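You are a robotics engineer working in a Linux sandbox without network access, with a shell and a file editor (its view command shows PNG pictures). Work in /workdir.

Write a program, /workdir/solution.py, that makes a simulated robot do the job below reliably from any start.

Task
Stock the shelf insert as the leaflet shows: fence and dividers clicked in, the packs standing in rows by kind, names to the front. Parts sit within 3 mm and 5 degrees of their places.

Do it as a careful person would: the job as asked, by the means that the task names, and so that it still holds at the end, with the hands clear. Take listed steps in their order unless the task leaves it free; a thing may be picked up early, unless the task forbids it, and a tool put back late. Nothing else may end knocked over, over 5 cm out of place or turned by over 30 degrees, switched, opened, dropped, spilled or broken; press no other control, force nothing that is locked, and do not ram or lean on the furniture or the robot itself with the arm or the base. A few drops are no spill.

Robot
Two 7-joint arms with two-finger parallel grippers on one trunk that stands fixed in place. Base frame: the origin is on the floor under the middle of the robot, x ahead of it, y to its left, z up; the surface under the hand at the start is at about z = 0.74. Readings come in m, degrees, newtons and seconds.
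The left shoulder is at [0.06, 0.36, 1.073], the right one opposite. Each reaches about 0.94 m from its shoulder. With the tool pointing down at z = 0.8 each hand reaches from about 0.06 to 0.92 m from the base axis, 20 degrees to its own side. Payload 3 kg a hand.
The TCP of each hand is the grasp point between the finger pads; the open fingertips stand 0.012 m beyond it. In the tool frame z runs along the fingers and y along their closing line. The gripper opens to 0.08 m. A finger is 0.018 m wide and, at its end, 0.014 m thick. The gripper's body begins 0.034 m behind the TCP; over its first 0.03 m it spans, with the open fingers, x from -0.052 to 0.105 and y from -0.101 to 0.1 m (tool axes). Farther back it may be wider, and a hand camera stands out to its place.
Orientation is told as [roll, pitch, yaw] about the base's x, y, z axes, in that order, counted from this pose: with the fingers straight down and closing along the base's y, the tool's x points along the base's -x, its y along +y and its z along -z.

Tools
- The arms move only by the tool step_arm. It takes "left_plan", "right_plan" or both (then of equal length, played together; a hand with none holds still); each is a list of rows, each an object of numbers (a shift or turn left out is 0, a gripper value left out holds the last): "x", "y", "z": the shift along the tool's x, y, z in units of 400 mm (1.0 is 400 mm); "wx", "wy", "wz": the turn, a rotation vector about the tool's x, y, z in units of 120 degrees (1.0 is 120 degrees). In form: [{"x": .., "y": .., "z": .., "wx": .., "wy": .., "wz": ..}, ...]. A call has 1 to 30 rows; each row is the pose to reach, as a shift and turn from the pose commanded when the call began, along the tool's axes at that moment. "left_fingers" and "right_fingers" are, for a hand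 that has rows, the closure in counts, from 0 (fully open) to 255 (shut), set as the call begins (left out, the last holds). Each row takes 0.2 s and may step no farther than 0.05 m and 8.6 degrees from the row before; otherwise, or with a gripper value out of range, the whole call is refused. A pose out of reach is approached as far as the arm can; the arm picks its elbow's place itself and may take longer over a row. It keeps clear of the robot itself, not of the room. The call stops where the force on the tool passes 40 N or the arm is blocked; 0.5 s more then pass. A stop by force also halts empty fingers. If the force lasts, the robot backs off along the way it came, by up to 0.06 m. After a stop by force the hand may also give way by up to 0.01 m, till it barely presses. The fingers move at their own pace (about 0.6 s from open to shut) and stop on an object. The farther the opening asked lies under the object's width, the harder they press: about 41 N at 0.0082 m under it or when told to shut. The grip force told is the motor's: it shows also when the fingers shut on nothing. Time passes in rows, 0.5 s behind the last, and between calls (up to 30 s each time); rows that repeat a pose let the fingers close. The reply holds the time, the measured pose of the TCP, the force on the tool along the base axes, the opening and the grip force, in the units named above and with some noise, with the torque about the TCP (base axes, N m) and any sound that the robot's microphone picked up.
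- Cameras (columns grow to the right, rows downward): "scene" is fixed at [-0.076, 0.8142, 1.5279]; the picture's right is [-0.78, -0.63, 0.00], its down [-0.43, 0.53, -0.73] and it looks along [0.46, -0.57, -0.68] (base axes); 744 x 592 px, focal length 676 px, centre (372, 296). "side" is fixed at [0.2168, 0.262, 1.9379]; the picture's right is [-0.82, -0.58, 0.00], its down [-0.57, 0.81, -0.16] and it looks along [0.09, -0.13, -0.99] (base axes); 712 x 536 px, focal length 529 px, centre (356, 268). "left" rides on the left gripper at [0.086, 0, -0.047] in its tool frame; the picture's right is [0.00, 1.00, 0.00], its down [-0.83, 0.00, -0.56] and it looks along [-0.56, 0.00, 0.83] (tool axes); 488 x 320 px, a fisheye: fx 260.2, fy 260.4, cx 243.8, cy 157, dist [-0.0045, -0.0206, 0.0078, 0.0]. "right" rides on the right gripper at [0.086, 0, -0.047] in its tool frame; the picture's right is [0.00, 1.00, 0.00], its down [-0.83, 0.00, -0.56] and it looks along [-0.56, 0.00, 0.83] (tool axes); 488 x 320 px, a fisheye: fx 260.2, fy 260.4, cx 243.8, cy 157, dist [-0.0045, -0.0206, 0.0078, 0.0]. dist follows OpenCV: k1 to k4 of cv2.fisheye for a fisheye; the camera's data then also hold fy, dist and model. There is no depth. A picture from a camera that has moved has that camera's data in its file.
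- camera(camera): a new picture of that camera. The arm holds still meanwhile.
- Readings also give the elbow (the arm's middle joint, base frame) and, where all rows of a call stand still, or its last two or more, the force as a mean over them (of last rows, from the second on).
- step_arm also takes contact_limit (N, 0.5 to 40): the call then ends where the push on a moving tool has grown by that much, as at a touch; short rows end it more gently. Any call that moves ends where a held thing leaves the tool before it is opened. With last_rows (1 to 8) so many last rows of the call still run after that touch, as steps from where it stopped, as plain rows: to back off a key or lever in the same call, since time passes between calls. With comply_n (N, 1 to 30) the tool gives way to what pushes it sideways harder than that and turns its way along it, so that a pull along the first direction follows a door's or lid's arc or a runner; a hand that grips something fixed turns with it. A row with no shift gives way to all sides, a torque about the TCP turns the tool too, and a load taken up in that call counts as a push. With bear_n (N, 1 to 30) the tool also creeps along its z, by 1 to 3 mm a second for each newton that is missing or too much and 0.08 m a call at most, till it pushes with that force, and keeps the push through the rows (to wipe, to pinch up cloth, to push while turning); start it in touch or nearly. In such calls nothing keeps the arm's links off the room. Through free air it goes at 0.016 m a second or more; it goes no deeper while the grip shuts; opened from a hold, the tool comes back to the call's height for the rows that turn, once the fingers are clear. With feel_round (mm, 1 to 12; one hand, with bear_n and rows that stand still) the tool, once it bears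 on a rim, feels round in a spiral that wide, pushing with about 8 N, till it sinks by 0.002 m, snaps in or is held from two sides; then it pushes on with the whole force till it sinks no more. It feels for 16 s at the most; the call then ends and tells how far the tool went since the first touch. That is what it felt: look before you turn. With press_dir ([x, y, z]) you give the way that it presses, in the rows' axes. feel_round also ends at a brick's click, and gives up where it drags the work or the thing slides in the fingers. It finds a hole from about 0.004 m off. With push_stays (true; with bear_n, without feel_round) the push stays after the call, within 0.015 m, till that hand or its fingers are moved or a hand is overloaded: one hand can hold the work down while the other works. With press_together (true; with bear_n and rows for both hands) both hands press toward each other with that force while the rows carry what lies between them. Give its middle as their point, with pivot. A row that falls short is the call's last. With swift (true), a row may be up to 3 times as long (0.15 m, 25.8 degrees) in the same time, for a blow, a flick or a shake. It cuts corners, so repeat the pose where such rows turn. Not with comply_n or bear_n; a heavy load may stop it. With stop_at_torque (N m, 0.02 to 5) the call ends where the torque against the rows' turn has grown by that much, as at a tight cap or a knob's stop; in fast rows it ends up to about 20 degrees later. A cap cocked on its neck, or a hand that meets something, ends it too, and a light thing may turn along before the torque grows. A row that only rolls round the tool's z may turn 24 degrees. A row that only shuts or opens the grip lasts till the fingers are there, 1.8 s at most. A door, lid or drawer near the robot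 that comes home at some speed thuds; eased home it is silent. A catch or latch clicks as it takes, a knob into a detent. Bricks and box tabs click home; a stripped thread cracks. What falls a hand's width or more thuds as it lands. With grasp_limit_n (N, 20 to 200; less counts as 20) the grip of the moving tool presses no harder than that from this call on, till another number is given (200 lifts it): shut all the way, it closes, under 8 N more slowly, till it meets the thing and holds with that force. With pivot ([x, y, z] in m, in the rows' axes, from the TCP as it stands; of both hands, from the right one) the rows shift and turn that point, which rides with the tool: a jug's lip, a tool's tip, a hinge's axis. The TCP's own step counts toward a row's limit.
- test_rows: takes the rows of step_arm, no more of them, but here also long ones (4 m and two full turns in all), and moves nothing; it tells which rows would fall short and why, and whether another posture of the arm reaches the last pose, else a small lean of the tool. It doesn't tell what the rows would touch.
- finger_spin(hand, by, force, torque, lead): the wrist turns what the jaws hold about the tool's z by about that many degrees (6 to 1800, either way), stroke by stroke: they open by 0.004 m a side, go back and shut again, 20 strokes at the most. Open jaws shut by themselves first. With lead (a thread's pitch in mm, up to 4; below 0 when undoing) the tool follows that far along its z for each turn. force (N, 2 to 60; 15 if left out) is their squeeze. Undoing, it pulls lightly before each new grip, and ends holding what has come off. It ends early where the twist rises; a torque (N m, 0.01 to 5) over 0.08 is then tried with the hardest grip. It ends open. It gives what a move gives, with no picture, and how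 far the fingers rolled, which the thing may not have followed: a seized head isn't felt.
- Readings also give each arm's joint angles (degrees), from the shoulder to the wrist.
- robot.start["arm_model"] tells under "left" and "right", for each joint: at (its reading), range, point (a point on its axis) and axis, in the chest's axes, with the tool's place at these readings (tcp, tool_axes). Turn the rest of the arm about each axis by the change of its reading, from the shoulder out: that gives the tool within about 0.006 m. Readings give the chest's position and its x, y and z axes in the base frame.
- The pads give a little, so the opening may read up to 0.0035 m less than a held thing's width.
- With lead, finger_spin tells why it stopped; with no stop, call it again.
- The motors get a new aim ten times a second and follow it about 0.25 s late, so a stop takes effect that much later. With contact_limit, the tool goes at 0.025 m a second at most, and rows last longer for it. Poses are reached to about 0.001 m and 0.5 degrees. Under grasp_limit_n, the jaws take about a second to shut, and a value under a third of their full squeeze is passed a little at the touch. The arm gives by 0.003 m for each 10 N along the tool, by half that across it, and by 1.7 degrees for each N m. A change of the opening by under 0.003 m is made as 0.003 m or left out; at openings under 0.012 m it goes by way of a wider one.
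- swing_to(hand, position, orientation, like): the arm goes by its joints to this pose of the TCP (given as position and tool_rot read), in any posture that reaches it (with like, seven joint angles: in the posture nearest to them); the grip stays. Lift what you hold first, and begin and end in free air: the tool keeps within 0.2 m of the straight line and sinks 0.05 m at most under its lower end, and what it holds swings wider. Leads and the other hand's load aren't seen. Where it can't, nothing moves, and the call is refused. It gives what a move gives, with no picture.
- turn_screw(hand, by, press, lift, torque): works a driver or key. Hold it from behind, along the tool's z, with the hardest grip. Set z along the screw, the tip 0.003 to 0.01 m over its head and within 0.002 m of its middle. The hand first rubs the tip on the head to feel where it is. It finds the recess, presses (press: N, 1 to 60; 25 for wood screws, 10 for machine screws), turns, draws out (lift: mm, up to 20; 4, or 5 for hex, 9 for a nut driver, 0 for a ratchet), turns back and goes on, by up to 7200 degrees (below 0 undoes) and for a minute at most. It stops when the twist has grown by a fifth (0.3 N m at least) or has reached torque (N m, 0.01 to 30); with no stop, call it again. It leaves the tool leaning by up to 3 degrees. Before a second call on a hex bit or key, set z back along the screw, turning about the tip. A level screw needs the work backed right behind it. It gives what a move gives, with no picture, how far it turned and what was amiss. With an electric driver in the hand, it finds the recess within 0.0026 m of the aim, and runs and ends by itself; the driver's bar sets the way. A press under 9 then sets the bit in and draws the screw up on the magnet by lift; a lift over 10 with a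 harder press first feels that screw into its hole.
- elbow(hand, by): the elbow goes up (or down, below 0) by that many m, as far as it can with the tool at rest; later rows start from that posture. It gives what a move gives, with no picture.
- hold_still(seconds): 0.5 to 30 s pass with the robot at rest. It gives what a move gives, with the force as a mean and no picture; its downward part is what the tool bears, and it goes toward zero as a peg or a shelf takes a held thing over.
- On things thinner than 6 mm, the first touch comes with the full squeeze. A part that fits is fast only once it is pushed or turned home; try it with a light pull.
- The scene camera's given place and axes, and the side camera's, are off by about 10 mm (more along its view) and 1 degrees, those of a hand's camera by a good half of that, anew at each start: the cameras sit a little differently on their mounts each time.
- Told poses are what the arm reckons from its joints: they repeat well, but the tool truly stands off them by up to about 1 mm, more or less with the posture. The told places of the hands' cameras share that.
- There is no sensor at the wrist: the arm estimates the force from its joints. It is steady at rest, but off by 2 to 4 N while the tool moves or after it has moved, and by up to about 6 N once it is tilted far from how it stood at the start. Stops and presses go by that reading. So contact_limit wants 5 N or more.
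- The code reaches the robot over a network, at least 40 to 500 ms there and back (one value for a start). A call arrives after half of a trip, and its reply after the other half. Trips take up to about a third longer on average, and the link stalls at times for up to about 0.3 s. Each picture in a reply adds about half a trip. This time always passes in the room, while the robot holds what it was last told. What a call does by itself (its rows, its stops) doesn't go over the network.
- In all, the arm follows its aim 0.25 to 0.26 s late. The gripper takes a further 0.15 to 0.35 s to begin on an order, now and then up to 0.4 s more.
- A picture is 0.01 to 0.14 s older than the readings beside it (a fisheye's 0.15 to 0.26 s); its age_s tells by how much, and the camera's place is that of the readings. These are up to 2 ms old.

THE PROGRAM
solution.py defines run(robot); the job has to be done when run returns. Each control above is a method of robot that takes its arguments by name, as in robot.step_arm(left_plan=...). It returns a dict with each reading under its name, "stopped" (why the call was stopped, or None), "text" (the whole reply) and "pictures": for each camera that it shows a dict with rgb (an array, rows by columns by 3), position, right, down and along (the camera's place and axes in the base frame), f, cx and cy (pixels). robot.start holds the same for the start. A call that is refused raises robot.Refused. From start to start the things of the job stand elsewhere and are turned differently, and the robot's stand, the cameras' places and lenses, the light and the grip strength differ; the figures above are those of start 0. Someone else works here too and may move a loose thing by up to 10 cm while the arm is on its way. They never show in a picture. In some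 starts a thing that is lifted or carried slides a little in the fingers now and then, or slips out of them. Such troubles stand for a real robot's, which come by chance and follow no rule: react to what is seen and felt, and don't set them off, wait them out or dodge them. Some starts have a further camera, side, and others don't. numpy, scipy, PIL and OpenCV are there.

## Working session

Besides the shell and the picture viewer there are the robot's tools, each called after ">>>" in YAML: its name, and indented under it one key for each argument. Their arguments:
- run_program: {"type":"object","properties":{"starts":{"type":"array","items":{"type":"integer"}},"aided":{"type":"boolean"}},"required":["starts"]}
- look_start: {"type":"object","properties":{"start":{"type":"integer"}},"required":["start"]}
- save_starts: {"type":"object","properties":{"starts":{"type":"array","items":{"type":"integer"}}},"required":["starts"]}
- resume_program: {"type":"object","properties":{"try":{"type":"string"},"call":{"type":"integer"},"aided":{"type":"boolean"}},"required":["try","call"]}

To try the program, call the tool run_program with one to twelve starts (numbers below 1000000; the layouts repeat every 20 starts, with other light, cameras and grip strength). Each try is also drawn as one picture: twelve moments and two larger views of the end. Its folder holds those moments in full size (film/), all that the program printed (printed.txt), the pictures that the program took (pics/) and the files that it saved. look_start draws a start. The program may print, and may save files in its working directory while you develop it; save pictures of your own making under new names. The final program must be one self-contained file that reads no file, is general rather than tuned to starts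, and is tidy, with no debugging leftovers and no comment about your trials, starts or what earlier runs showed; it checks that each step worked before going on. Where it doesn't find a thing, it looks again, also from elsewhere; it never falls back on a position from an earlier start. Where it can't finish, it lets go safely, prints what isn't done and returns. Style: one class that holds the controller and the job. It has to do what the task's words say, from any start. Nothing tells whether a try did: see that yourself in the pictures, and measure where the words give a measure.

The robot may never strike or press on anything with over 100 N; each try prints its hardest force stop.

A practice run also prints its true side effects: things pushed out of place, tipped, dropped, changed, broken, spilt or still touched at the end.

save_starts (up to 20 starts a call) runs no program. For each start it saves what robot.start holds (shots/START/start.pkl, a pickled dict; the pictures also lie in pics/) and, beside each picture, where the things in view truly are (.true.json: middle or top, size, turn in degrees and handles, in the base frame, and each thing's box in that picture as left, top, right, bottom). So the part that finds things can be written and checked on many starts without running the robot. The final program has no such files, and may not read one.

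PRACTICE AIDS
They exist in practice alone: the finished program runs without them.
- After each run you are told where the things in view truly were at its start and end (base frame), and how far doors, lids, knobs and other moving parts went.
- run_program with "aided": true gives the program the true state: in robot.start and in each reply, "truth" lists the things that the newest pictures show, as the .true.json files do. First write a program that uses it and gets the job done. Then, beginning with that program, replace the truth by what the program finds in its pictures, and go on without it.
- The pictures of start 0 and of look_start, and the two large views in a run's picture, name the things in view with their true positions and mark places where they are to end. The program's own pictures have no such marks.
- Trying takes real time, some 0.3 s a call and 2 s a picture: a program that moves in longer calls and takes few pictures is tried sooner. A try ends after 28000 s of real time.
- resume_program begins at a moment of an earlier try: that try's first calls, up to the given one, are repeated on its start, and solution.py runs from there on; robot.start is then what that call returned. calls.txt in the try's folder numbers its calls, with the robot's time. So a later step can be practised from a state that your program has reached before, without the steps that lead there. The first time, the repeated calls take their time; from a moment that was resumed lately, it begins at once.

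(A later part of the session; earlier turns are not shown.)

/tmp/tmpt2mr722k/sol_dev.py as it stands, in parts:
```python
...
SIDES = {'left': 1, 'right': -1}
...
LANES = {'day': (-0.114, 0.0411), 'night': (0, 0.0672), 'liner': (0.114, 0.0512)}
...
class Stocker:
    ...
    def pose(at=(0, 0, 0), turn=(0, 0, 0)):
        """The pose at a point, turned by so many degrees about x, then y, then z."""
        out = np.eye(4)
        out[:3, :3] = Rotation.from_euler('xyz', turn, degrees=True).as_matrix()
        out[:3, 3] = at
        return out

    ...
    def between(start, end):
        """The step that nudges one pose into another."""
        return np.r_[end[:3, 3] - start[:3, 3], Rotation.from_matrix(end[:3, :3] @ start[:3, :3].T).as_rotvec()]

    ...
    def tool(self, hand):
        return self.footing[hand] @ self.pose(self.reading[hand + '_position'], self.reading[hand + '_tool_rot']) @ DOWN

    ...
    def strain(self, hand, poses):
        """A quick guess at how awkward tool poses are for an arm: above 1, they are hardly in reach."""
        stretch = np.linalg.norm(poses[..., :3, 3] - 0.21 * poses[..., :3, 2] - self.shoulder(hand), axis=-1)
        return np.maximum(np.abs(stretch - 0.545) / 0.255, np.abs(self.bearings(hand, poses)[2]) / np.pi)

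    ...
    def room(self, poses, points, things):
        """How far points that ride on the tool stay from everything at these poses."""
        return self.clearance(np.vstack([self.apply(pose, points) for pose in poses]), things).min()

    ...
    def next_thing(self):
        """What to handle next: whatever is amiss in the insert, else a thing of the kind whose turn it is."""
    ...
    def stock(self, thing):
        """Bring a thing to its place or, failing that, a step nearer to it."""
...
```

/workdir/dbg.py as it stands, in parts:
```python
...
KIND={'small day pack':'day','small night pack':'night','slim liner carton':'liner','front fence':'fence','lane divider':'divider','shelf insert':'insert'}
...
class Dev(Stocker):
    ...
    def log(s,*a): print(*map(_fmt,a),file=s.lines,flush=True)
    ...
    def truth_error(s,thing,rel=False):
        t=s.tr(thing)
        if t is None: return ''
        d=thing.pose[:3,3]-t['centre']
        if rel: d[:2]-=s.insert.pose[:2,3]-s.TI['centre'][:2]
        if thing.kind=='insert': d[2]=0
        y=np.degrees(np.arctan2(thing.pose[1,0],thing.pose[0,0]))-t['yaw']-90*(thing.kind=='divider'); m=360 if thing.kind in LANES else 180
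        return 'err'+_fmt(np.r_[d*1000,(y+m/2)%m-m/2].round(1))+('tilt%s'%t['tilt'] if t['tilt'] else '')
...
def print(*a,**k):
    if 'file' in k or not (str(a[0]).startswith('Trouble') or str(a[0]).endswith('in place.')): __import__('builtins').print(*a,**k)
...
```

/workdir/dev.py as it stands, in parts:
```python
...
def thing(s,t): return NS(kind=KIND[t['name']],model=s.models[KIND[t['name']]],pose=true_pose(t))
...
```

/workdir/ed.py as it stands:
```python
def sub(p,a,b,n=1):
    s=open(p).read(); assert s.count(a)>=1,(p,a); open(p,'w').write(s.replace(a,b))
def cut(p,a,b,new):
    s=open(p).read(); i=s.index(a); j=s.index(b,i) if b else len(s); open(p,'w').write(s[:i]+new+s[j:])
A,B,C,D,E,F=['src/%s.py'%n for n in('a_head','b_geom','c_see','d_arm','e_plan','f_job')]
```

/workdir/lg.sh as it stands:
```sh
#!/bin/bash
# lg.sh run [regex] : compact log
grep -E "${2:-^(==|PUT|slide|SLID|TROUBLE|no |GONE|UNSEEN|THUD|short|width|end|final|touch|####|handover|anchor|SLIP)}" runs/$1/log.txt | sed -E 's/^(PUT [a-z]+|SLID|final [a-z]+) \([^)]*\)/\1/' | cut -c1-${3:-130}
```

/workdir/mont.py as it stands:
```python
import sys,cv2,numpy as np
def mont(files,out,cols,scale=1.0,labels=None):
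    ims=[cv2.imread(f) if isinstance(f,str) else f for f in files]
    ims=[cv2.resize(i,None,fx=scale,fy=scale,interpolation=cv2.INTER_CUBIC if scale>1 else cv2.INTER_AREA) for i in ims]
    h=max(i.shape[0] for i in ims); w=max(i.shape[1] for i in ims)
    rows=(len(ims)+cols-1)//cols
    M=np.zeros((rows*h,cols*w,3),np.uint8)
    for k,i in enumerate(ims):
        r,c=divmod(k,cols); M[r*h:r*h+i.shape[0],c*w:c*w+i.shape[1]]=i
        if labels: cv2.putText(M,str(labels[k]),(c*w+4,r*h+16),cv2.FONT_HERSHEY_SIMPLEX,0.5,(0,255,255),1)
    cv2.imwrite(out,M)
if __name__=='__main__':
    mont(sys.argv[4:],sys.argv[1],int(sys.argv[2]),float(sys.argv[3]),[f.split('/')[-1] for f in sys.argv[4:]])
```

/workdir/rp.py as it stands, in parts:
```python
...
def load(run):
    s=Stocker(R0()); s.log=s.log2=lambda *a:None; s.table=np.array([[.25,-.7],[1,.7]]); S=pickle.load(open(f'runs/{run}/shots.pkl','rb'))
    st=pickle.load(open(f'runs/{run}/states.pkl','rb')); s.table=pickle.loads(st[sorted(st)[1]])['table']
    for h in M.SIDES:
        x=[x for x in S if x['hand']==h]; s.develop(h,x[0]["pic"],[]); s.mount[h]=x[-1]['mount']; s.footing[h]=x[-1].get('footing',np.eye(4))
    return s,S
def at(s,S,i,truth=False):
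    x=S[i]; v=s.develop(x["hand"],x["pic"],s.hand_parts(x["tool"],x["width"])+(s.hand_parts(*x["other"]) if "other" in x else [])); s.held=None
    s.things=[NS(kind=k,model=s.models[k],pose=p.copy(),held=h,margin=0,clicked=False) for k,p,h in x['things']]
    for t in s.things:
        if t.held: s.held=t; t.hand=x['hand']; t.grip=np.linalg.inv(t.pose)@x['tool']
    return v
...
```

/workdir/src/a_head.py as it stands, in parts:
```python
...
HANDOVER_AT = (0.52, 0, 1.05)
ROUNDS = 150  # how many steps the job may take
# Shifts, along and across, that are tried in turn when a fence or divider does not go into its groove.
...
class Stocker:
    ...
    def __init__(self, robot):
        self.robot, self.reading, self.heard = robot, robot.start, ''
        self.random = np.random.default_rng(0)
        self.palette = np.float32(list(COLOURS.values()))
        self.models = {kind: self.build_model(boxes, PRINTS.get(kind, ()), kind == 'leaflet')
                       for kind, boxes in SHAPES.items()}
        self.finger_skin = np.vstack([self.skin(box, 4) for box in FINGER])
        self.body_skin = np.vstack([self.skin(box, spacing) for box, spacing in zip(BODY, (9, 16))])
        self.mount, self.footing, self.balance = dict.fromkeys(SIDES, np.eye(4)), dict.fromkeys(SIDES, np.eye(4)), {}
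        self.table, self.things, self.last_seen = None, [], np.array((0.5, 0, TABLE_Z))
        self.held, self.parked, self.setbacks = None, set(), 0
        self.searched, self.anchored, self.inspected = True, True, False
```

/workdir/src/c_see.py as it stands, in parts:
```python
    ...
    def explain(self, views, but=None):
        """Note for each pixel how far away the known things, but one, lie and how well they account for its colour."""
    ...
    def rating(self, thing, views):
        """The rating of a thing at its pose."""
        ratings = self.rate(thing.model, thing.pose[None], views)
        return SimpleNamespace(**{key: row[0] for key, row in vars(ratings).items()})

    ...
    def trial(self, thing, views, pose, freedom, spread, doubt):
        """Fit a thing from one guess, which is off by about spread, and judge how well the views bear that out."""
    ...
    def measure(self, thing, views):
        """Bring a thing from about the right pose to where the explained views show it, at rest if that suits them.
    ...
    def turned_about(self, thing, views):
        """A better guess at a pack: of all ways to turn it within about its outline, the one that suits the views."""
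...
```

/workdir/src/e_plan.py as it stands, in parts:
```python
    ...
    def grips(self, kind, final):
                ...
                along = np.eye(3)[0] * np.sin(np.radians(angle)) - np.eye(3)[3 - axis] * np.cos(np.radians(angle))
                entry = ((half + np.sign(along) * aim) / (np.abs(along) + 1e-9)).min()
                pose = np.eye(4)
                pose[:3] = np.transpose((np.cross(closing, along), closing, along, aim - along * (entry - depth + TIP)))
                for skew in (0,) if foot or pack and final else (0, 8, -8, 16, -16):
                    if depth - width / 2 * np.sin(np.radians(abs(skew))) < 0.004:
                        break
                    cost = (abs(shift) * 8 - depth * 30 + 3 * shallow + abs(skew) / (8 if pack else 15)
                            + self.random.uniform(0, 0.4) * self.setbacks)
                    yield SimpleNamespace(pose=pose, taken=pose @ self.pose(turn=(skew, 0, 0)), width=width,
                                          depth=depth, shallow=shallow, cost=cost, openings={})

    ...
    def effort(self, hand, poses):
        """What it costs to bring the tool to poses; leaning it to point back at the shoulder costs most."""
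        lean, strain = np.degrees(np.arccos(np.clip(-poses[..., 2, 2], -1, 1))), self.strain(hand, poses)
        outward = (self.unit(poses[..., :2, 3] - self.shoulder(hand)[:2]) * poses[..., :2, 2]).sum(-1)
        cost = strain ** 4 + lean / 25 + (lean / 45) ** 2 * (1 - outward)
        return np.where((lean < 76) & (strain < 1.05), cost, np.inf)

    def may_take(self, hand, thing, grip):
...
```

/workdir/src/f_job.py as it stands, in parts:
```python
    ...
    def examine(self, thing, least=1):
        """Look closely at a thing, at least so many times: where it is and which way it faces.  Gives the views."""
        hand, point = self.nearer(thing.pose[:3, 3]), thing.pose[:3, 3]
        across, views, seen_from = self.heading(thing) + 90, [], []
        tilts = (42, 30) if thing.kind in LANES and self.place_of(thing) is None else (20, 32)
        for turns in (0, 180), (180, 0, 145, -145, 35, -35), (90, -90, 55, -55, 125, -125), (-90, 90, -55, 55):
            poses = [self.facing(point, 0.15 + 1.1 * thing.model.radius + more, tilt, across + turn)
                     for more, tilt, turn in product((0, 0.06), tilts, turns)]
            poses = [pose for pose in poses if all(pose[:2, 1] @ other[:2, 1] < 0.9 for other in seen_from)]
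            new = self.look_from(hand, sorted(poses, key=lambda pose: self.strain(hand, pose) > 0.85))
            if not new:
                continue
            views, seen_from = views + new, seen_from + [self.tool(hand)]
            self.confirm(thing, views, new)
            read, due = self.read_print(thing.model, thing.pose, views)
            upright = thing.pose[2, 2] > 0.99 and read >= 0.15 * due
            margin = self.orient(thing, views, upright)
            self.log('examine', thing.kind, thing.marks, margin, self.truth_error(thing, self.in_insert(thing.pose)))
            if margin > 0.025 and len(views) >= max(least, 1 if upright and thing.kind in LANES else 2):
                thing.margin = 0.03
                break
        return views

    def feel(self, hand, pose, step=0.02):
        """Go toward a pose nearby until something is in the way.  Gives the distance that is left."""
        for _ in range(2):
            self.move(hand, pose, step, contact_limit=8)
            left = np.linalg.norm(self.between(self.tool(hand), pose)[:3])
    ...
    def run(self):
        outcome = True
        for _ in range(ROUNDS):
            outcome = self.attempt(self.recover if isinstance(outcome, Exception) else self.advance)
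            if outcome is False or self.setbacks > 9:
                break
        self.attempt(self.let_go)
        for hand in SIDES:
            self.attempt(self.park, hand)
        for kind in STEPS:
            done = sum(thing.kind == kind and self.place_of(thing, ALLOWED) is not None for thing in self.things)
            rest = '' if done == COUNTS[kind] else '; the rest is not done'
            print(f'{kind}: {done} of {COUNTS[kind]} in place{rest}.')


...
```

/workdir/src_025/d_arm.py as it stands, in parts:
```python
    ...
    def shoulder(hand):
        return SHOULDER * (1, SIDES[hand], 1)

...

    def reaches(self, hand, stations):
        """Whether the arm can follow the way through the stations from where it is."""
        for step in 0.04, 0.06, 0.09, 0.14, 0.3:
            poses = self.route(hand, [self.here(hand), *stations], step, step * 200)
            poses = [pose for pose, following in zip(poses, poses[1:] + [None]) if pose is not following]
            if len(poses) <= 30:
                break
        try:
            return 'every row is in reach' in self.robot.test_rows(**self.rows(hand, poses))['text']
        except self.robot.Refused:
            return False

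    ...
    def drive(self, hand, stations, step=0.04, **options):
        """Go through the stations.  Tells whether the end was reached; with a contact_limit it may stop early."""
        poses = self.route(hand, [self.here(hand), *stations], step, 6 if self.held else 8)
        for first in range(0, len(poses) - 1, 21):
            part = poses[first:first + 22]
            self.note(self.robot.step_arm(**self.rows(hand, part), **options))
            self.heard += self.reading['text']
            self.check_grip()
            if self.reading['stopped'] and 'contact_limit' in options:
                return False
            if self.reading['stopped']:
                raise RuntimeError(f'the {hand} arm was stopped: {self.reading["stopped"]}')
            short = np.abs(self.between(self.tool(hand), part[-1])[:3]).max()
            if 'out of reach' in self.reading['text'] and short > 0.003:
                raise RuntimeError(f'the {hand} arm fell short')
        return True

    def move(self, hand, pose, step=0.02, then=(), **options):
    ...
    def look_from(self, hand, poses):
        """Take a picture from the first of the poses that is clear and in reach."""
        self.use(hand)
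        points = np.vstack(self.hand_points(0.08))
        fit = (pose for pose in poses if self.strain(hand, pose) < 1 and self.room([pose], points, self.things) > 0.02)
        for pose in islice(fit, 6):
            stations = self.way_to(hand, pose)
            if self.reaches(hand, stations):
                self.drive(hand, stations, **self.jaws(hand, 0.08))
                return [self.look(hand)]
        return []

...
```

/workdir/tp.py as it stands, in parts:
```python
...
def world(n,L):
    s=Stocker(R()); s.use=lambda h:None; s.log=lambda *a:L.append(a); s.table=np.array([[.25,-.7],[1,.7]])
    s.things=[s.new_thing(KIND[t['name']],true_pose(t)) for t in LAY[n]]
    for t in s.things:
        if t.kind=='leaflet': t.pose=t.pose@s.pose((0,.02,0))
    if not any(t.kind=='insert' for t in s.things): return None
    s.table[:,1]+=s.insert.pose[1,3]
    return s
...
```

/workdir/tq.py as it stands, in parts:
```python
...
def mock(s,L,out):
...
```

View /workdir/v/m.png

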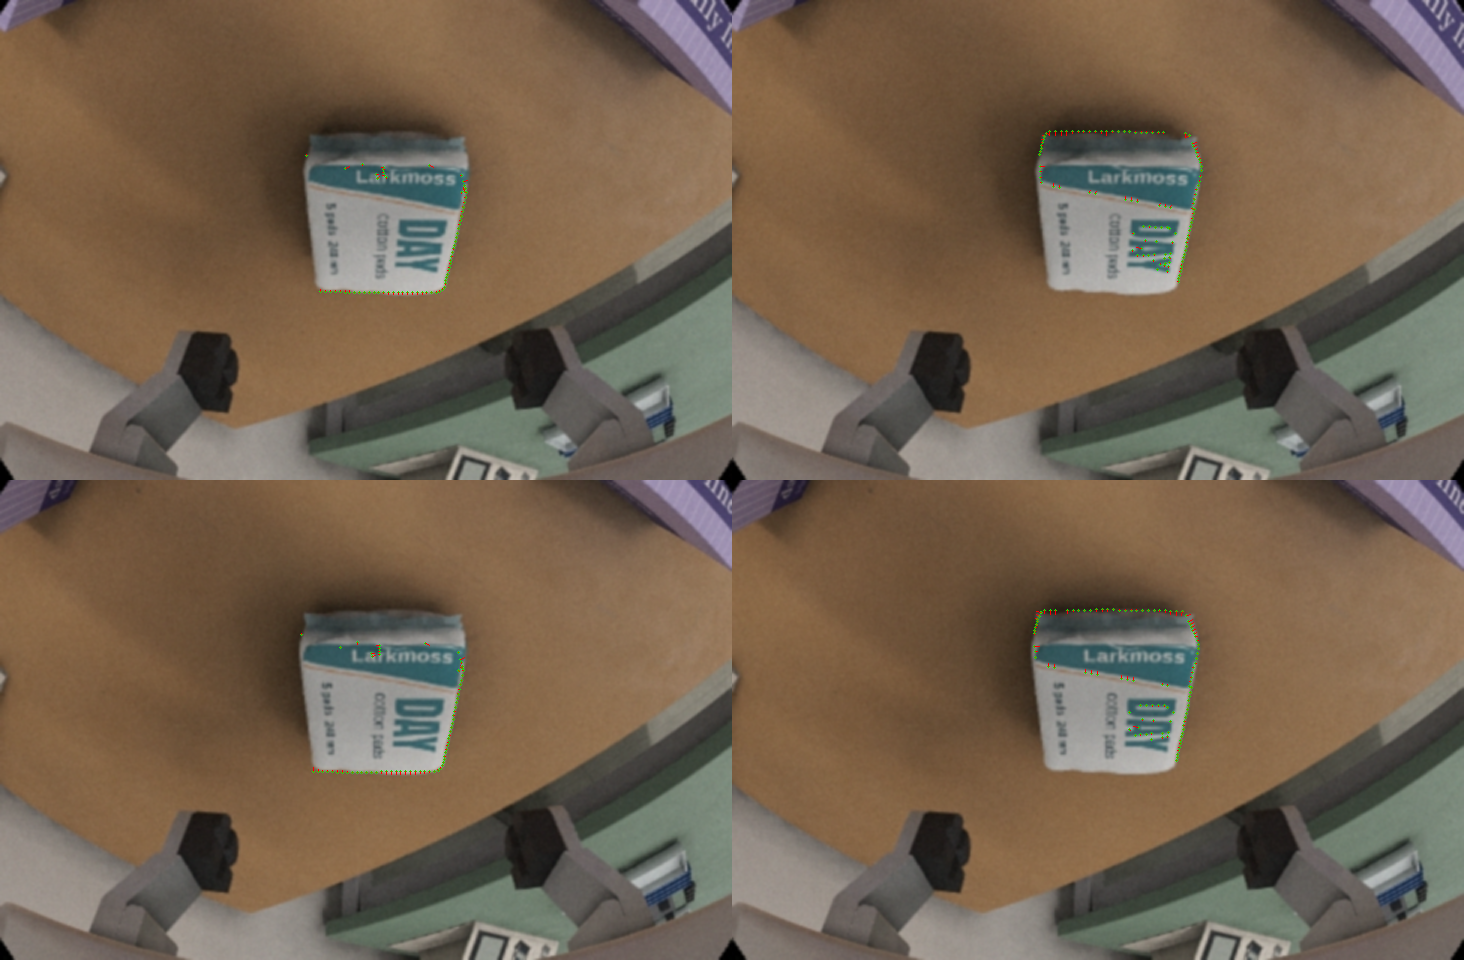

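```bash
cd /workdir && python - <<'E'
from ed import *
sub(A,"""        self.held, self.parked, self.setbacks = None, set(), 0
""","""        self.held, self.parked, self.setbacks, self.snags = None, set(), 0, {hand: [] for hand in SIDES}
""")
sub(D,'''    def reaches(self, hand, stations):''','''    def snagged(self, hand, poses):
        """How often an arm has failed to get to tool poses like these, at whatever height."""
        return sum((np.linalg.norm(poses[..., :2, 3] - snag[:2, 3], axis=-1) < 0.05)
                   & ((poses * snag)[..., :3, :3].sum(-2).min(-1) > 0.99) for snag in self.snags[hand])

    def reaches(self, hand, stations):''')
sub(D,"""            if self.reading['stopped']:
                raise RuntimeError(f'the {hand} arm was stopped: {self.reading["stopped"]}')
            short = np.abs(self.between(self.tool(hand), part[-1])[:3]).max()
            if 'out of reach' in self.reading['text'] and short > 0.003:
                raise RuntimeError(f'the {hand} arm fell short')
""","""            short = np.abs(self.between(self.tool(hand), part[-1])[:3]).max()
            if self.reading['stopped'] or 'out of reach' in self.reading['text'] and short > 0.003:
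                self.snags[hand].append(poses[-1])
                raise RuntimeError(f'the {hand} arm fell short: {self.reading["stopped"] or "out of reach"}')
""")
sub(D,"""        fit = (pose for pose in poses if self.strain(hand, pose) < 1 and self.room([pose], points, self.things) > 0.02)
""","""        fit = (pose for pose in poses if self.strain(hand, pose) < 1 and self.snagged(hand, pose) < 2
               and self.room([pose], points, self.things) > 0.02)
""")
sub(E,"""        cost = strain ** 4 + lean / 25 + (lean / 45) ** 2 * (1 - outward)
        return np.where((lean < 76) & (strain < 1.05), cost, np.inf)
""","""        cost = strain ** 4 + 30 * np.maximum(strain - 0.93, 0) + lean / 25 + (lean / 45) ** 2 * (1 - outward)
        return np.where((lean < 76) & (strain < 1.05), cost + self.snagged(hand, poses) ** 2, np.inf)
""")
sub(F,"""                thing.margin = 0.03
                break
        return views
""","""                thing.margin = 0.03
                break
        if views and thing.kind in LANES and thing.pose[2, 2] < 0.99 and not self.measure(thing, views).sure:
            other = self.turned_about(thing, views)
            thing.pose = other.pose if other.trial.sure else thing.pose
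            self.log('TURNED', other.trial.sure, other.marks, self.truth_error(thing))
        return views
""")
sub(E,"self.random.uniform(0, 0.4) * self.setbacks)","self.random.uniform(0, 0.4) * min(self.setbacks, 6))")
sub(F,"self.setbacks > 9","self.setbacks > SETBACKS")
sub(A,"ROUNDS = 150  # how many steps the job may take","ROUNDS, SETBACKS = 150, 14  # how many steps the job may take, and how many in a row may come to nothing")
E
cat tq.py; ls shots | head -40 | tr '\n' ' '; ls shots/0 shots/0/pics
```

```text
from tp import *
np.set_printoptions(precision=2,suppress=True)
def mock(s,L,out):
    s.examine=lambda t,*a:[]; s.park=lambda h:None; s.n=0; s.reading=dict(R.start,time=0); s.inspected=True
    def pick(t,p,v): s.cur=t; s.pl=p
    def put(g,final=False):
        t=s.cur
        if not final: out.append(f'aside {t.kind} {t.pose[:2,3]}>{(s.insert.pose@g)[:2,3]} up={g[2,2]:.0f}')
        t.pose=s.insert.pose@g; t.clicked=final and t.kind in M.BLADES
    def slide(t,p): out.append(f'drag {t.kind} {s.between(p.start,p.end)[[0,1,5]]*100}'); t.pose=p.end@np.linalg.inv(p.start)@t.pose; t.slides+=1
    def ho(t,p,v):
        out.append('handover '+t.kind+' '+str(L[-1][1:6])); h=s.other(p.hand)
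        t.pose=s.insert.pose@s.spare_places(t,h,np.eye(4))[0][0]
    s.pick,s.put,s.slide,s.hand_over=pick,put,slide,ho
def play(s,L,n=30):
    out=[]; mock(s,L,out); t0=time.time()
    for k in range(n):
        try:
            if not (t:=s.next_thing()): break
            s.stock(t); s.setbacks=0
        except RuntimeError as e:
            out.append(str(e)); s.setbacks+=1
            if s.setbacks>2: break
    return out+[round(time.time()-t0)]
if __name__=='__main__':
  for n in map(int,sys.argv[1:]):
    L=[]; s=world(n,L)
    print(n,*play(s,L),sep='\n  ')
0 1 10 11 12 13 14 15 16 17 18 19 2 3 4 5 6 7 8 9 shots/0:
pics
start.pkl

shots/0/pics:
000_left.json
000_left.png
000_left.true.json
000_right.json
000_right.png
000_right.true.json
000_scene.json
000_scene.png
000_scene.true.json
000_side.json
000_side.png
000_side.true.json
```

```bash
cd /workdir && sed -i 's/sum(-2).min(-1) > 0.99)/sum(-2).min(-1) > 0.985)/' src/d_arm.py && cat tp.py | head -30 && cat > s2.py <<'E'
from tq import *
from multiprocessing import Pool
def one(n):
    L=[]; s=world(n,L); out=[]; mock(s,L,out); res=[]
    pk=s.pick
    def pick(t,p,v):
        T=t.pose@p.grip.taken
        st=[np.linalg.norm(T[:3,3]-(0.21+b)*T[:3,2]-s.shoulder(p.hand)) for b in (0,.05)]
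        if min(st)<.325 or max(st)>.775: res.append(f'{t.kind}@{t.pose[:2,3]} {p.hand} st {st[0]:.3f} {st[1]:.3f} lean {np.degrees(np.arccos(-T[2,2].clip(-1,1))):.0f} d {p.grip.depth} fin {p.final}')
        pk(t,p,v)
    s.pick=pick
    for k in range(30):
        try:
            if not (t:=s.next_thing()): break
            s.stock(t); s.setbacks=0
        except RuntimeError as e:
            out.append(str(e)); s.setbacks+=1
            if s.setbacks>2: break
    return n,res,[o for o in out if not o.startswith('aside')],len(out)
with Pool(8) as p:
    for r in p.imap(one,range(20)): print(r[0],r[3],r[2],*r[1],sep=' | ')
E
nproc; OMP_NUM_THREADS=1 timeout 550 python s2.py
```

```text
from dev import *
LAY=pickle.load(open('lay.pkl','rb'))
class R:
    Refused=ValueError
    start={h+k:v for h,sg in M.SIDES.items() for k,v in(('_position',[.38,.5*sg,1.2]),('_tool_rot',[0,0,0]),('_joint angles',[0,0,0,0,0,0,-20]),('_width',.08))}
    def test_rows(s,**k): return dict(text='every row is in reach')
def world(n,L):
    s=Stocker(R()); s.use=lambda h:None; s.log=lambda *a:L.append(a); s.table=np.array([[.25,-.7],[1,.7]])
    s.things=[s.new_thing(KIND[t['name']],true_pose(t)) for t in LAY[n]]
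    for t in s.things:
        if t.kind=='leaflet': t.pose=t.pose@s.pose((0,.02,0))
    if not any(t.kind=='insert' for t in s.things): return None
    s.table[:,1]+=s.insert.pose[1,3]
    return s
if __name__=='__main__':
  for n in map(int,sys.argv[1:]):
    L=[]; s=world(n,L); t0=time.time()
    if not s: print(n,'no insert'); continue
    out=[]; leans=[]
    for k in range(30):
        t=s.next_thing()
        if not t: break
        t.tries+=1; p=s.plan_final(t) or s.plan_aside(t,np.eye(4))
        if not p:
            out.append(f'{t.kind} {t.pose[:2,3].round(2)} NOPLAN')
            if t.pose[2,2]<.99:
                h=s.plan_handover(t); out.append(str(L[-1]))
            if t.tries>1 or t.pose[2,2]<.99: t.pose=s.insert.pose@s.open_places(t.kind)[0]; t.clicked=t.kind in M.BLADES
            continue
        a=L[-1]
2
0 | 2 | ["handover divider ('left', np.float64(5.62), 0, 0.006, 0.0053)"] | day@[0.38 0.35] right st 0.777 0.775 lean 0 d 0.026 fin False | night@[ 0.36 -0.41] right st 0.317 0.313 lean 0 d 0.02 fin True
1 | 0 | []
2 | 0 | [] | night@[0.34 0.36] right st 0.779 0.777 lean 0 d 0.02 fin True | liner@[0.31 0.46] left st 0.319 0.323 lean 12 d 0.01 fin True
3 | 0 | []
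4 | 0 | []multiprocessing.pool.RemoteTraceback: 
"""
Traceback (most recent call last):
  File "/workdir/s2.py", line 4, in one
    L=[]; s=world(n,L); out=[]; mock(s,L,out); res=[]
                                ~~~~^^^^^^^^^
  File "/workdir/tq.py", line 4, in mock
    s.examine=lambda t,*a:[]; s.park=lambda h:None; s.n=0; s.reading=dict(R.start,time=0); s.inspected=True
    ^^^^^^^^^
AttributeError: 'NoneType' object has no attribute 'examine' and no __dict__ for setting new attributes
"""

The above exception was the direct cause of the following exception:

Traceback (most recent call last):
  File "/workdir/s2.py", line 21, in <module>
    for r in p.imap(one,range(20)): print(r[0],r[3],r[2],*r[1],sep=' | ')
             ~~~~~~^^^^^^^^^^^^^^^
AttributeError: 'NoneType' object has no attribute 'examine' and no __dict__ for setting new attributes
```

```bash
cd /workdir && sed -i 's/    L=\[\]; s=world(n,L); out=\[\]; mock(s,L,out); res=\[\]/    L=[]; s=world(n,L); out=[]; res=[]\n    if not s: return n,[],[],-1\n    mock(s,L,out)/; s/Pool(8)/Pool(2)/; s/range(20))/range(5,20))/' s2.py && OMP_NUM_THREADS=1 timeout 570 python s2.py
```

```text
5 | -1 | []
6 | 0 | []
7 | 0 | [] | night@[ 0.36 -0.4 ] right st 0.319 0.314 lean 0 d 0.02 fin True
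8 | 0 | [] | night@[0.36 0.38] left st 0.320 0.316 lean 0 d 0.02 fin True
9 | 0 | []
10 | 0 | [] | night@[0.32 0.42] left st 0.319 0.325 lean 12 d 0.01 fin True
11 | 1 | []
12 | -1 | []
13 | 0 | []
14 | -1 | []
15 | -1 | []
16 | 0 | []
17 | -1 | []
18 | 0 | [] | day@[ 0.62 -0.19] left st 0.776 0.775 lean 0 d 0.02 fin True | day@[ 0.74 -0.24] right st 0.781 0.798 lean 24 d 0.01 fin True
19 | 0 | []
```

```bash
cd /workdir && for r in 5017 5018 5021 5014; do echo "--- $r"; ./lg.sh 026_start$r '^(==|SHORT|TROUBLE|no hand|handover|FORCE|####|SLIP|touch|press|hover.*tilt|slide)' 150 | grep -B3 -A1 -E "TROUBLE (the day has moved|the fence does|there is no way)" | head -48; done
```

```text
--- 5017
press (-0.8 -0.5 4) False 0.0019
touch 0 -0.0016 0.0016 (-0.3 0.4 0.9) err[-0.1 -1.4 -9.4 0.5]tilt4
press (-0.4 -0.6 0.6) False 0.0015
TROUBLE the fence does not click in 324.4 pic 54
#### drop 2 fence [-0.001 -0.09 0.287] 90 332.3
--- 5018
TROUBLE dropped 599.4 pic 110
== day [0.588 0.243 0.783] 670 pic 127
no handover 676
TROUBLE the day has moved 749.5 pic 132
== day [0.583 0.256 0.771] 758.4 pic 132
no handover 364
TROUBLE the day has moved 808.7 pic 137
== day [0.581 0.25 0.771] 817.4 pic 137
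no handover 260
TROUBLE the day has moved 867.1 pic 142
== day [0.584 0.248 0.771] 875.7 pic 142
no handover 728
TROUBLE the day has moved 925.9 pic 147
== day [0.579 0.257 0.771] 934.9 pic 147
no handover 676
TROUBLE the day has moved 985.6 pic 152
== day [0.582 0.255 0.771] 994.5 pic 152
no handover 520
TROUBLE the day has moved 1041 pic 156
== day [0.579 0.257 0.771] 1050 pic 156
no handover 624
TROUBLE the day has moved 1089 pic 159
== day [0.583 0.253 0.771] 1098 pic 159
--- 5021
--- 5014
TROUBLE dropped 664.1 pic 103
== day [0.419 -0.009 0.771] 753.7 pic 120
no handover 0
TROUBLE there is no way to take the day 810.7 pic 124
== day [0.42 -0.008 0.771] 810.7 pic 124
no handover 0
TROUBLE there is no way to take the day 872.6 pic 128
== day [0.42 -0.008 0.771] 872.6 pic 128
no handover 0
TROUBLE there is no way to take the day 933 pic 132
== day [0.419 -0.009 0.771] 933 pic 132
no handover 0
TROUBLE there is no way to take the day 992.5 pic 136
== day [0.42 -0.008 0.771] 992.5 pic 136
no handover 0
TROUBLE there is no way to take the day 1055 pic 140
== day [0.42 -0.008 0.771] 1055 pic 140
no handover 0
TROUBLE there is no way to take the day 1115 pic 144
== day [0.42 -0.008 0.771] 1115 pic 144
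no handover 0
TROUBLE there is no way to take the day 1177 pic 148
== day [0.42 -0.008 0.771] 1177 pic 148
no handover 0
TROUBLE there is no way to take the day 1237 pic 152
== day [0.419 -0.009 0.771] 1237 pic 152
no handover 0
TROUBLE there is no way to take the day 1298 pic 156
```

```bash
cd /workdir && grep -nE "^(==|examine|hover|TROUBLE|####|SLIP|GONE|plan|lying|short|took|PUT|slide|SLID)" runs/026_start5018/log.txt | sed -n '/pic 110/,$p' | cut -c1-150 | head -75; grep -E "^(touch|press|TROUBLE|hover|took|####|plan)" runs/026_start5017/log.txt | head -24 | cut -c1-130
```

```text
89:TROUBLE dropped 599.4 pic 110
93:lying 90 0.5938 [0.603 0.24 0.771]
94:lying -90 0.4774 [0.552 0.002 0.771]
114:== day [0.588 0.243 0.783] 670 pic 127
115:examine day (0.47 0.71 0.2 0.35 False 0.56) 0.01315 err[-5.9 1.6 -11 -176.8]tilt102
116:examine day (0.29 0.83 0.22 0.67 False 0.6) 0.005964 err[-6.3 -3.8 -11 5.3]tilt102
117:examine day (0.55 0.83 0.19 0.99 False 0.64) 0.006118 err[-6 -4.4 -11 6.5]tilt102
118:examine day (0.69 0.91 0.26 1.23 False 0.65) 0.02014 err[0.5 -0.2 -0.2 0]tilt102
124:plan left 1.38 0 0.079 0.018 [0.024 0.011 -0] [-0.02 0.23 -0.97] [(-0 -0 -1) (0.744 0.546 0.768)]
125:TROUBLE the day has moved 749.5 pic 132
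128:== day [0.583 0.256 0.771] 758.4 pic 132
129:examine day (0.41 0.83 0 0.32 False 0.34) 0.01347 err[-10.5 15.3 -11 176.9]tilt102
130:examine day (0.29 0.82 0.16 0.68 False 0.55) 0.006161 err[-4.5 -4.9 -11 7.9]tilt102
131:examine day (0.57 0.84 0.19 1.02 False 0.64) 0.007981 err[-4.1 -4.3 -11 9.6]tilt102
132:examine day (0.51 0.85 0.19 1.27 False 0.65) 0.0006777 err[5.1 -0.4 -11 -1.2]tilt102
138:plan left 1.06 0 0.079 0.012 [0.024 0.017 -0] [-0 -0 -1] [(0 0 -1) (0.72 0.542 0.774)]
139:TROUBLE the day has moved 808.7 pic 137
142:== day [0.581 0.25 0.771] 817.4 pic 137
143:examine day (0.41 0.76 0 0.32 False 0.37) 0.01246 err[-12.9 9.3 -11 178.2]tilt102
144:examine day (0.28 0.83 0.18 0.69 False 0.55) 0.006031 err[-4.9 -4.4 -11 7.4]tilt102
145:examine day (0.58 0.83 0.21 1.02 False 0.64) 0.007778 err[-3.8 -4.2 -11 9.5]tilt102
146:examine day (0.49 0.86 0.2 1.27 False 0.66) 0.003199 err[1.8 1 -11 0.3]tilt102
152:plan left 0.79 0 0.079 0.012 [0.024 0.017 -0] [-0 -0 -1] [(0 0 -1) (0.72 0.542 0.774)]
153:TROUBLE the day has moved 867.1 pic 142
156:== day [0.584 0.248 0.771] 875.7 pic 142
157:examine day (0.47 0.71 0.19 0.37 False 0.42) 0.01593 err[-5.4 2.1 -11 -177.7]tilt102
158:examine day (0.26 0.82 0.22 0.68 False 0.6) 0.0005426 err[-6.8 -3.4 -11 3.1]tilt102
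159:examine day (0.67 0.88 0.27 1.02 False 0.63) 0.0209 err[-0.1 -0.1 -0.2 0.4]tilt102
160:examine day (0.68 0.9 0.38 1.26 False 0.66) 0.02153 err[0.6 -0.2 -0.2 -0.3]tilt102
166:plan left 1.29 0 0.079 0.018 [0.024 0.011 -0] [0.01 0.22 -0.98] [(-0 0 -1) (0.754 0.539 0.768)]
167:TROUBLE the day has moved 925.9 pic 147
170:== day [0.579 0.257 0.771] 934.9 pic 147
171:examine day (0.43 0.83 0 0.31 False 0.35) 0.01203 err[-14.8 15.7 -11 177.1]tilt102
172:examine day (0.28 0.83 0.18 0.68 False 0.48) 0.006756 err[-6 -4.5 -11 6.5]tilt102
173:examine day (0.69 0.9 0.24 1.03 False 0.63) 0.02318 err[0.6 -0.1 -0.5 0.8]tilt102
174:examine day (0.7 0.91 0.31 1.25 False 0.66) 0.0231 err[0.6 -0.1 -0.4 0.4]tilt102
180:plan left 1.52 0 0.079 0.018 [0.024 0.011 -0] [0 0.22 -0.98] [(-0 0 -1) (0.718 0.508 0.768)]
181:TROUBLE the day has moved 985.6 pic 152
184:== day [0.582 0.255 0.771] 994.5 pic 152
185:examine day (0.41 0.81 0 0.33 False 0.35) 0.01478 err[-11.5 14.5 -11 177]tilt102
186:examine day (0.3 0.82 0.19 0.69 False 0.54) 0.006303 err[-4.9 -5.1 -11 7.6]tilt102
187:examine day (0.68 0.89 0.31 1.03 False 0.64) 0.02573 err[1 -0.6 0.1 0.7]tilt102
193:plan left 2.01 0 0.079 0.018 [0.024 0.011 -0] [-0.01 0.24 -0.97] [(0 -0 -1) (0.759 0.528 0.768)]
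194:TROUBLE the day has moved 1041 pic 156
197:== day [0.579 0.257 0.771] 1050 pic 156
198:examine day (0.43 0.84 0 0.31 False 0.34) 0.01798 err[-14 15.6 -11 -3.1]tilt102
199:examine day (0.6 0.88 0.2 0.67 False 0.49) 0.04911 err[1.3 -0.7 -1.3 2.6]tilt102
205:plan left 2.81 0 0.079 0.012 [0.024 0.017 -0] [-0 0.2 -0.98] [(-0 0 -1) (0.753 0.54 0.774)]
206:TROUBLE the day has moved 1089 pic 159
209:== day [0.583 0.253 0.771] 1098 pic 159
210:examine day (0.63 0.83 0.03 0.37 False 0.39) 0.03 err[-2.5 9 -7 0]tilt102
211:examine day (0.68 0.85 0.21 0.64 True 0) 0.06164 err[-1.1 -5.3 -0.7 4.9]tilt102
218:slide [19.9 11.5 -0 -0 -0 -0] 0.0013 (1.7 0.5 0.7)
219:SLID (0.99 1 0.25 0.42 False 0) err[-0.1 -3.8 -0.6 4.4]tilt106
221:== day [0.614 0.249 0.783] 1157 pic 162
222:examine day (0.79 0.87 0.15 0.36 True 0) 0.03 err[-1.7 -5.9 2.7 8.6]tilt106
223:examine day (0.74 0.88 0.25 0.62 True 0) 0.06225 err[-1 -7 0.6 6.9]tilt106
229:plan left 3.18 0 0.079 0.012 [0 0.017 -0] [-0.08 0.26 -0.96] [(0 -0 -1) (0.736 0.524 0.774)]
230:hover (0.8 0.92 0.16 1.12 True 0) err[-0.9 0 -0.4 -0.3]tilt106 [-0.3 8.2 -1 -6.6 -1.9 -6.6]
231:took 0.0786
232:#### drop 6 day [-0.242 0.088 0.136] 8 1204
233:TROUBLE dropped 1204 pic 165
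236:lying 90 0 [0.585 0.099 0.771]
237:lying -90 0 [0.585 0.099 0.771]
257:== day [0.643 0.239 0.783] 1222 pic 168
258:examine day (0.71 0.98 0.56 0.3 False 0) 0.02547 err[1 0.5 -0.2 -1.2]tilt100
259:examine day (0.71 0.97 0.56 0.6 False 0.54) 0.04437 err[0.5 1 0.2 -1.3]tilt100
265:hover (0.76 0.94 0.52 0.98 False 0) err[1.3 -0.8 -0.3 -1]tilt100 [0.4 -0.7 -0.5 0.1 0.5 0.2]
266:took 0.0783
267:plan right 5.24 0 0.034 0.012 [-0.039 0 0.039] [-0.31 0.32 -0.9] [(0.354 0.612 -0.707) (0.516 -0.49 0.819)]
268:hover (0.44 0.86 0.04 0.24 False 0) err[1.3 0.8 -1.9 -1.4]tilt54 [0 0 0 0 0 0]
269:took 0.0343
271:PUT day (0.71 0.85 0.38 0.25 False 0.36) [0.0018 0.901] err[0.8 -1.1 0.5 -1.9] TRUE[-2.7 0.1 -0.5 1 0]
273:== day [0.617 -0.19 0.78] 1322 pic 173
274:examine day (0.72 0.74 0.71 0.31 True 0.93) 0.1266 err[0.5 -0.9 0.5 -1]
plan right -0.19 0 0.004 0.011 [0 0 0.019] [0 0 -1] [(0 0 -1) (0.393 -0.001 0.785)]
hover (0.82 0.84 0.97 0.58 True 0) err[0.7 -1.1 0 0.5] [-0.7 -0.6 0 0 0 -0]
took 0.0034
#### drop 0 fence [-0 -0.016 0.134] -91 158.3
TROUBLE dropped 158.3 pic 33
plan right -0.33 0 0.004 0.016 [0 0 0.014] [0 -0 -1] [(0 0 -1) (0.393 -0.001 0.78)]
hover (0.62 0.69 0.54 0.59 False 0) err[-1.3 -2.5 -8 -0.3]tilt3 [-4.8 -0.9 0 0 -0 -1.9]
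took 0.0038
touch 0 0 -0.002 (-1 -3.3 2.9) err[-0.2 -1.5 -8 -0.1]tilt2
press (-7 -9.5 20) False -0.0073
touch -0.0016 0 -0.0021 (-0.6 1.1 0.4) err[0.5 -1.7 -8.1 0]
press (-5 -4.4 17.4) False -0.0072
touch 0.0016 0 0.0024 (-1.7 -0.7 1.4) err[0.2 -2.6 -8.6 -0.2]tilt4
press (-3 -2 8.1) False 0.0023
touch -0.0032 0 -0.0014 (-2.5 0.7 3.8) err[-0.3 -2 -8.4 0]tilt3
press (-5.6 -1.2 20) False -0.0076
touch 0.0032 0 0.002 (-1.3 -0.3 2.1) err[0.6 -2.5 -9 -0.1]tilt4
press (-1.3 -0.6 1.8) False 0.0019
touch 0 0.0016 0.0019 (-0.3 0.9 2.1) err[0.1 -1.7 -9.1 0.2]tilt4
press (-0.8 -0.5 4) False 0.0019
touch 0 -0.0016 0.0016 (-0.3 0.4 0.9) err[-0.1 -1.4 -9.4 0.5]tilt4
press (-0.4 -0.6 0.6) False 0.0015
TROUBLE the fence does not click in 324.4 pic 54
#### drop 2 fence [-0.001 -0.09 0.287] 90 332.3
```

```bash
cd /workdir && cat > s3.py <<'E'
from rp import *
import re
np.set_printoptions(precision=3,suppress=True)
for f in sorted(glob.glob('runs/02[1-6]*/log.txt')):
    L=[l for l in open(f) if re.match(r'TROUBLE the (day|night|liner|fence|divider) has moved',l)]
    if not L or not os.path.exists(f.replace('log.txt','shots.pkl')): continue
    run=f.split('/')[1]; s,S=load(run)
    for l in L:
        kind=l.split()[2]; i=int(l.split()[-1])-1; v=at(s,S,i)
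        t=min((t for t in s.things if t.kind==kind),key=lambda t:np.linalg.norm(t.pose[:3,3]-(S[i]['tool']@s.pose((0,0,.07)))[:3,3]))
        s.explain([v],t); p=t.pose; a=s.rating(t,[v]); s.measure(t,[v]); b=s.rating(t,[v])
        tr=[x for x in S[i]['truth'] if KIND.get(x['name'])==kind]
        c=min(tr,key=lambda x:np.linalg.norm(x['centre']-t.pose[:3,3]))['centre'] if tr else np.zeros(3)
        print(run,kind,i,'gain %.3f %.3f agr %.2f %.2f'%(a.gain,b.gain,a.agreement,b.agreement),'err planned %.3f new %.3f'%(np.linalg.norm(p[:3,3]-c),np.linalg.norm(t.pose[:3,3]-c)))
E
timeout 550 python s3.py
```

```text
022_start127 divider 68 gain 0.118 0.117 agr 0.82 0.82 err planned 0.001 new 0.003
022_start127 divider 71 gain 0.114 0.116 agr 0.81 0.81 err planned 0.001 new 0.004
022_start137 night 259 gain 0.123 0.158 agr 0.50 0.55 err planned 0.010 new 0.012
023_start202 day 211 gain -0.009 -0.009 agr 0.93 0.93 err planned 0.307 new 0.307
023_start210 day 144 gain -0.009 -0.009 agr 0.95 0.95 err planned 0.404 new 0.404
023_start210 day 147 gain -0.039 -0.007 agr 0.86 0.93 err planned 0.412 new 0.438
023_start210 day 150 gain -0.011 -0.002 agr 0.94 0.98 err planned 0.409 new 0.414
023_start210 day 153 gain -0.009 -0.009 agr 0.95 0.95 err planned 0.418 new 0.418
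023_start210 day 156 gain -0.067 -0.024 agr 0.79 0.91 err planned 0.429 new 0.442
023_start210 day 159 gain -0.065 -0.015 agr 0.79 0.94 err planned 0.441 new 0.470
023_start210 day 162 gain -0.092 -0.028 agr 0.72 0.91 err planned 0.484 new 0.502
023_start210 day 165 gain -0.088 -0.019 agr 0.73 0.93 err planned 0.512 new 0.530
023_start210 day 168 gain -0.013 -0.000 agr 0.95 1.00 err planned 0.529 new 0.536
023_start210 day 170 gain -0.072 -0.000 agr 0.79 1.00 err planned 0.551 new 0.563
026_start5012 day 221 gain 0.042 0.048 agr 0.89 0.88 err planned 0.002 new 0.002
026_start5017 fence 73 gain 0.114 0.116 agr 0.73 0.78 err planned 0.002 new 0.016
026_start5018 day 131 gain 0.104 0.102 agr 0.84 0.94 err planned 0.002 new 0.021
026_start5018 day 136 gain 0.054 0.078 agr 0.79 0.94 err planned 0.012 new 0.016
026_start5018 day 141 gain 0.057 0.078 agr 0.83 0.93 err planned 0.011 new 0.016
026_start5018 day 146 gain 0.095 0.097 agr 0.85 0.94 err planned 0.002 new 0.020
026_start5018 day 151 gain 0.096 0.101 agr 0.84 0.94 err planned 0.002 new 0.021
026_start5018 day 155 gain 0.091 0.100 agr 0.82 0.93 err planned 0.002 new 0.021
026_start5018 day 158 gain 0.086 0.102 agr 0.85 0.98 err planned 0.003 new 0.029
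```

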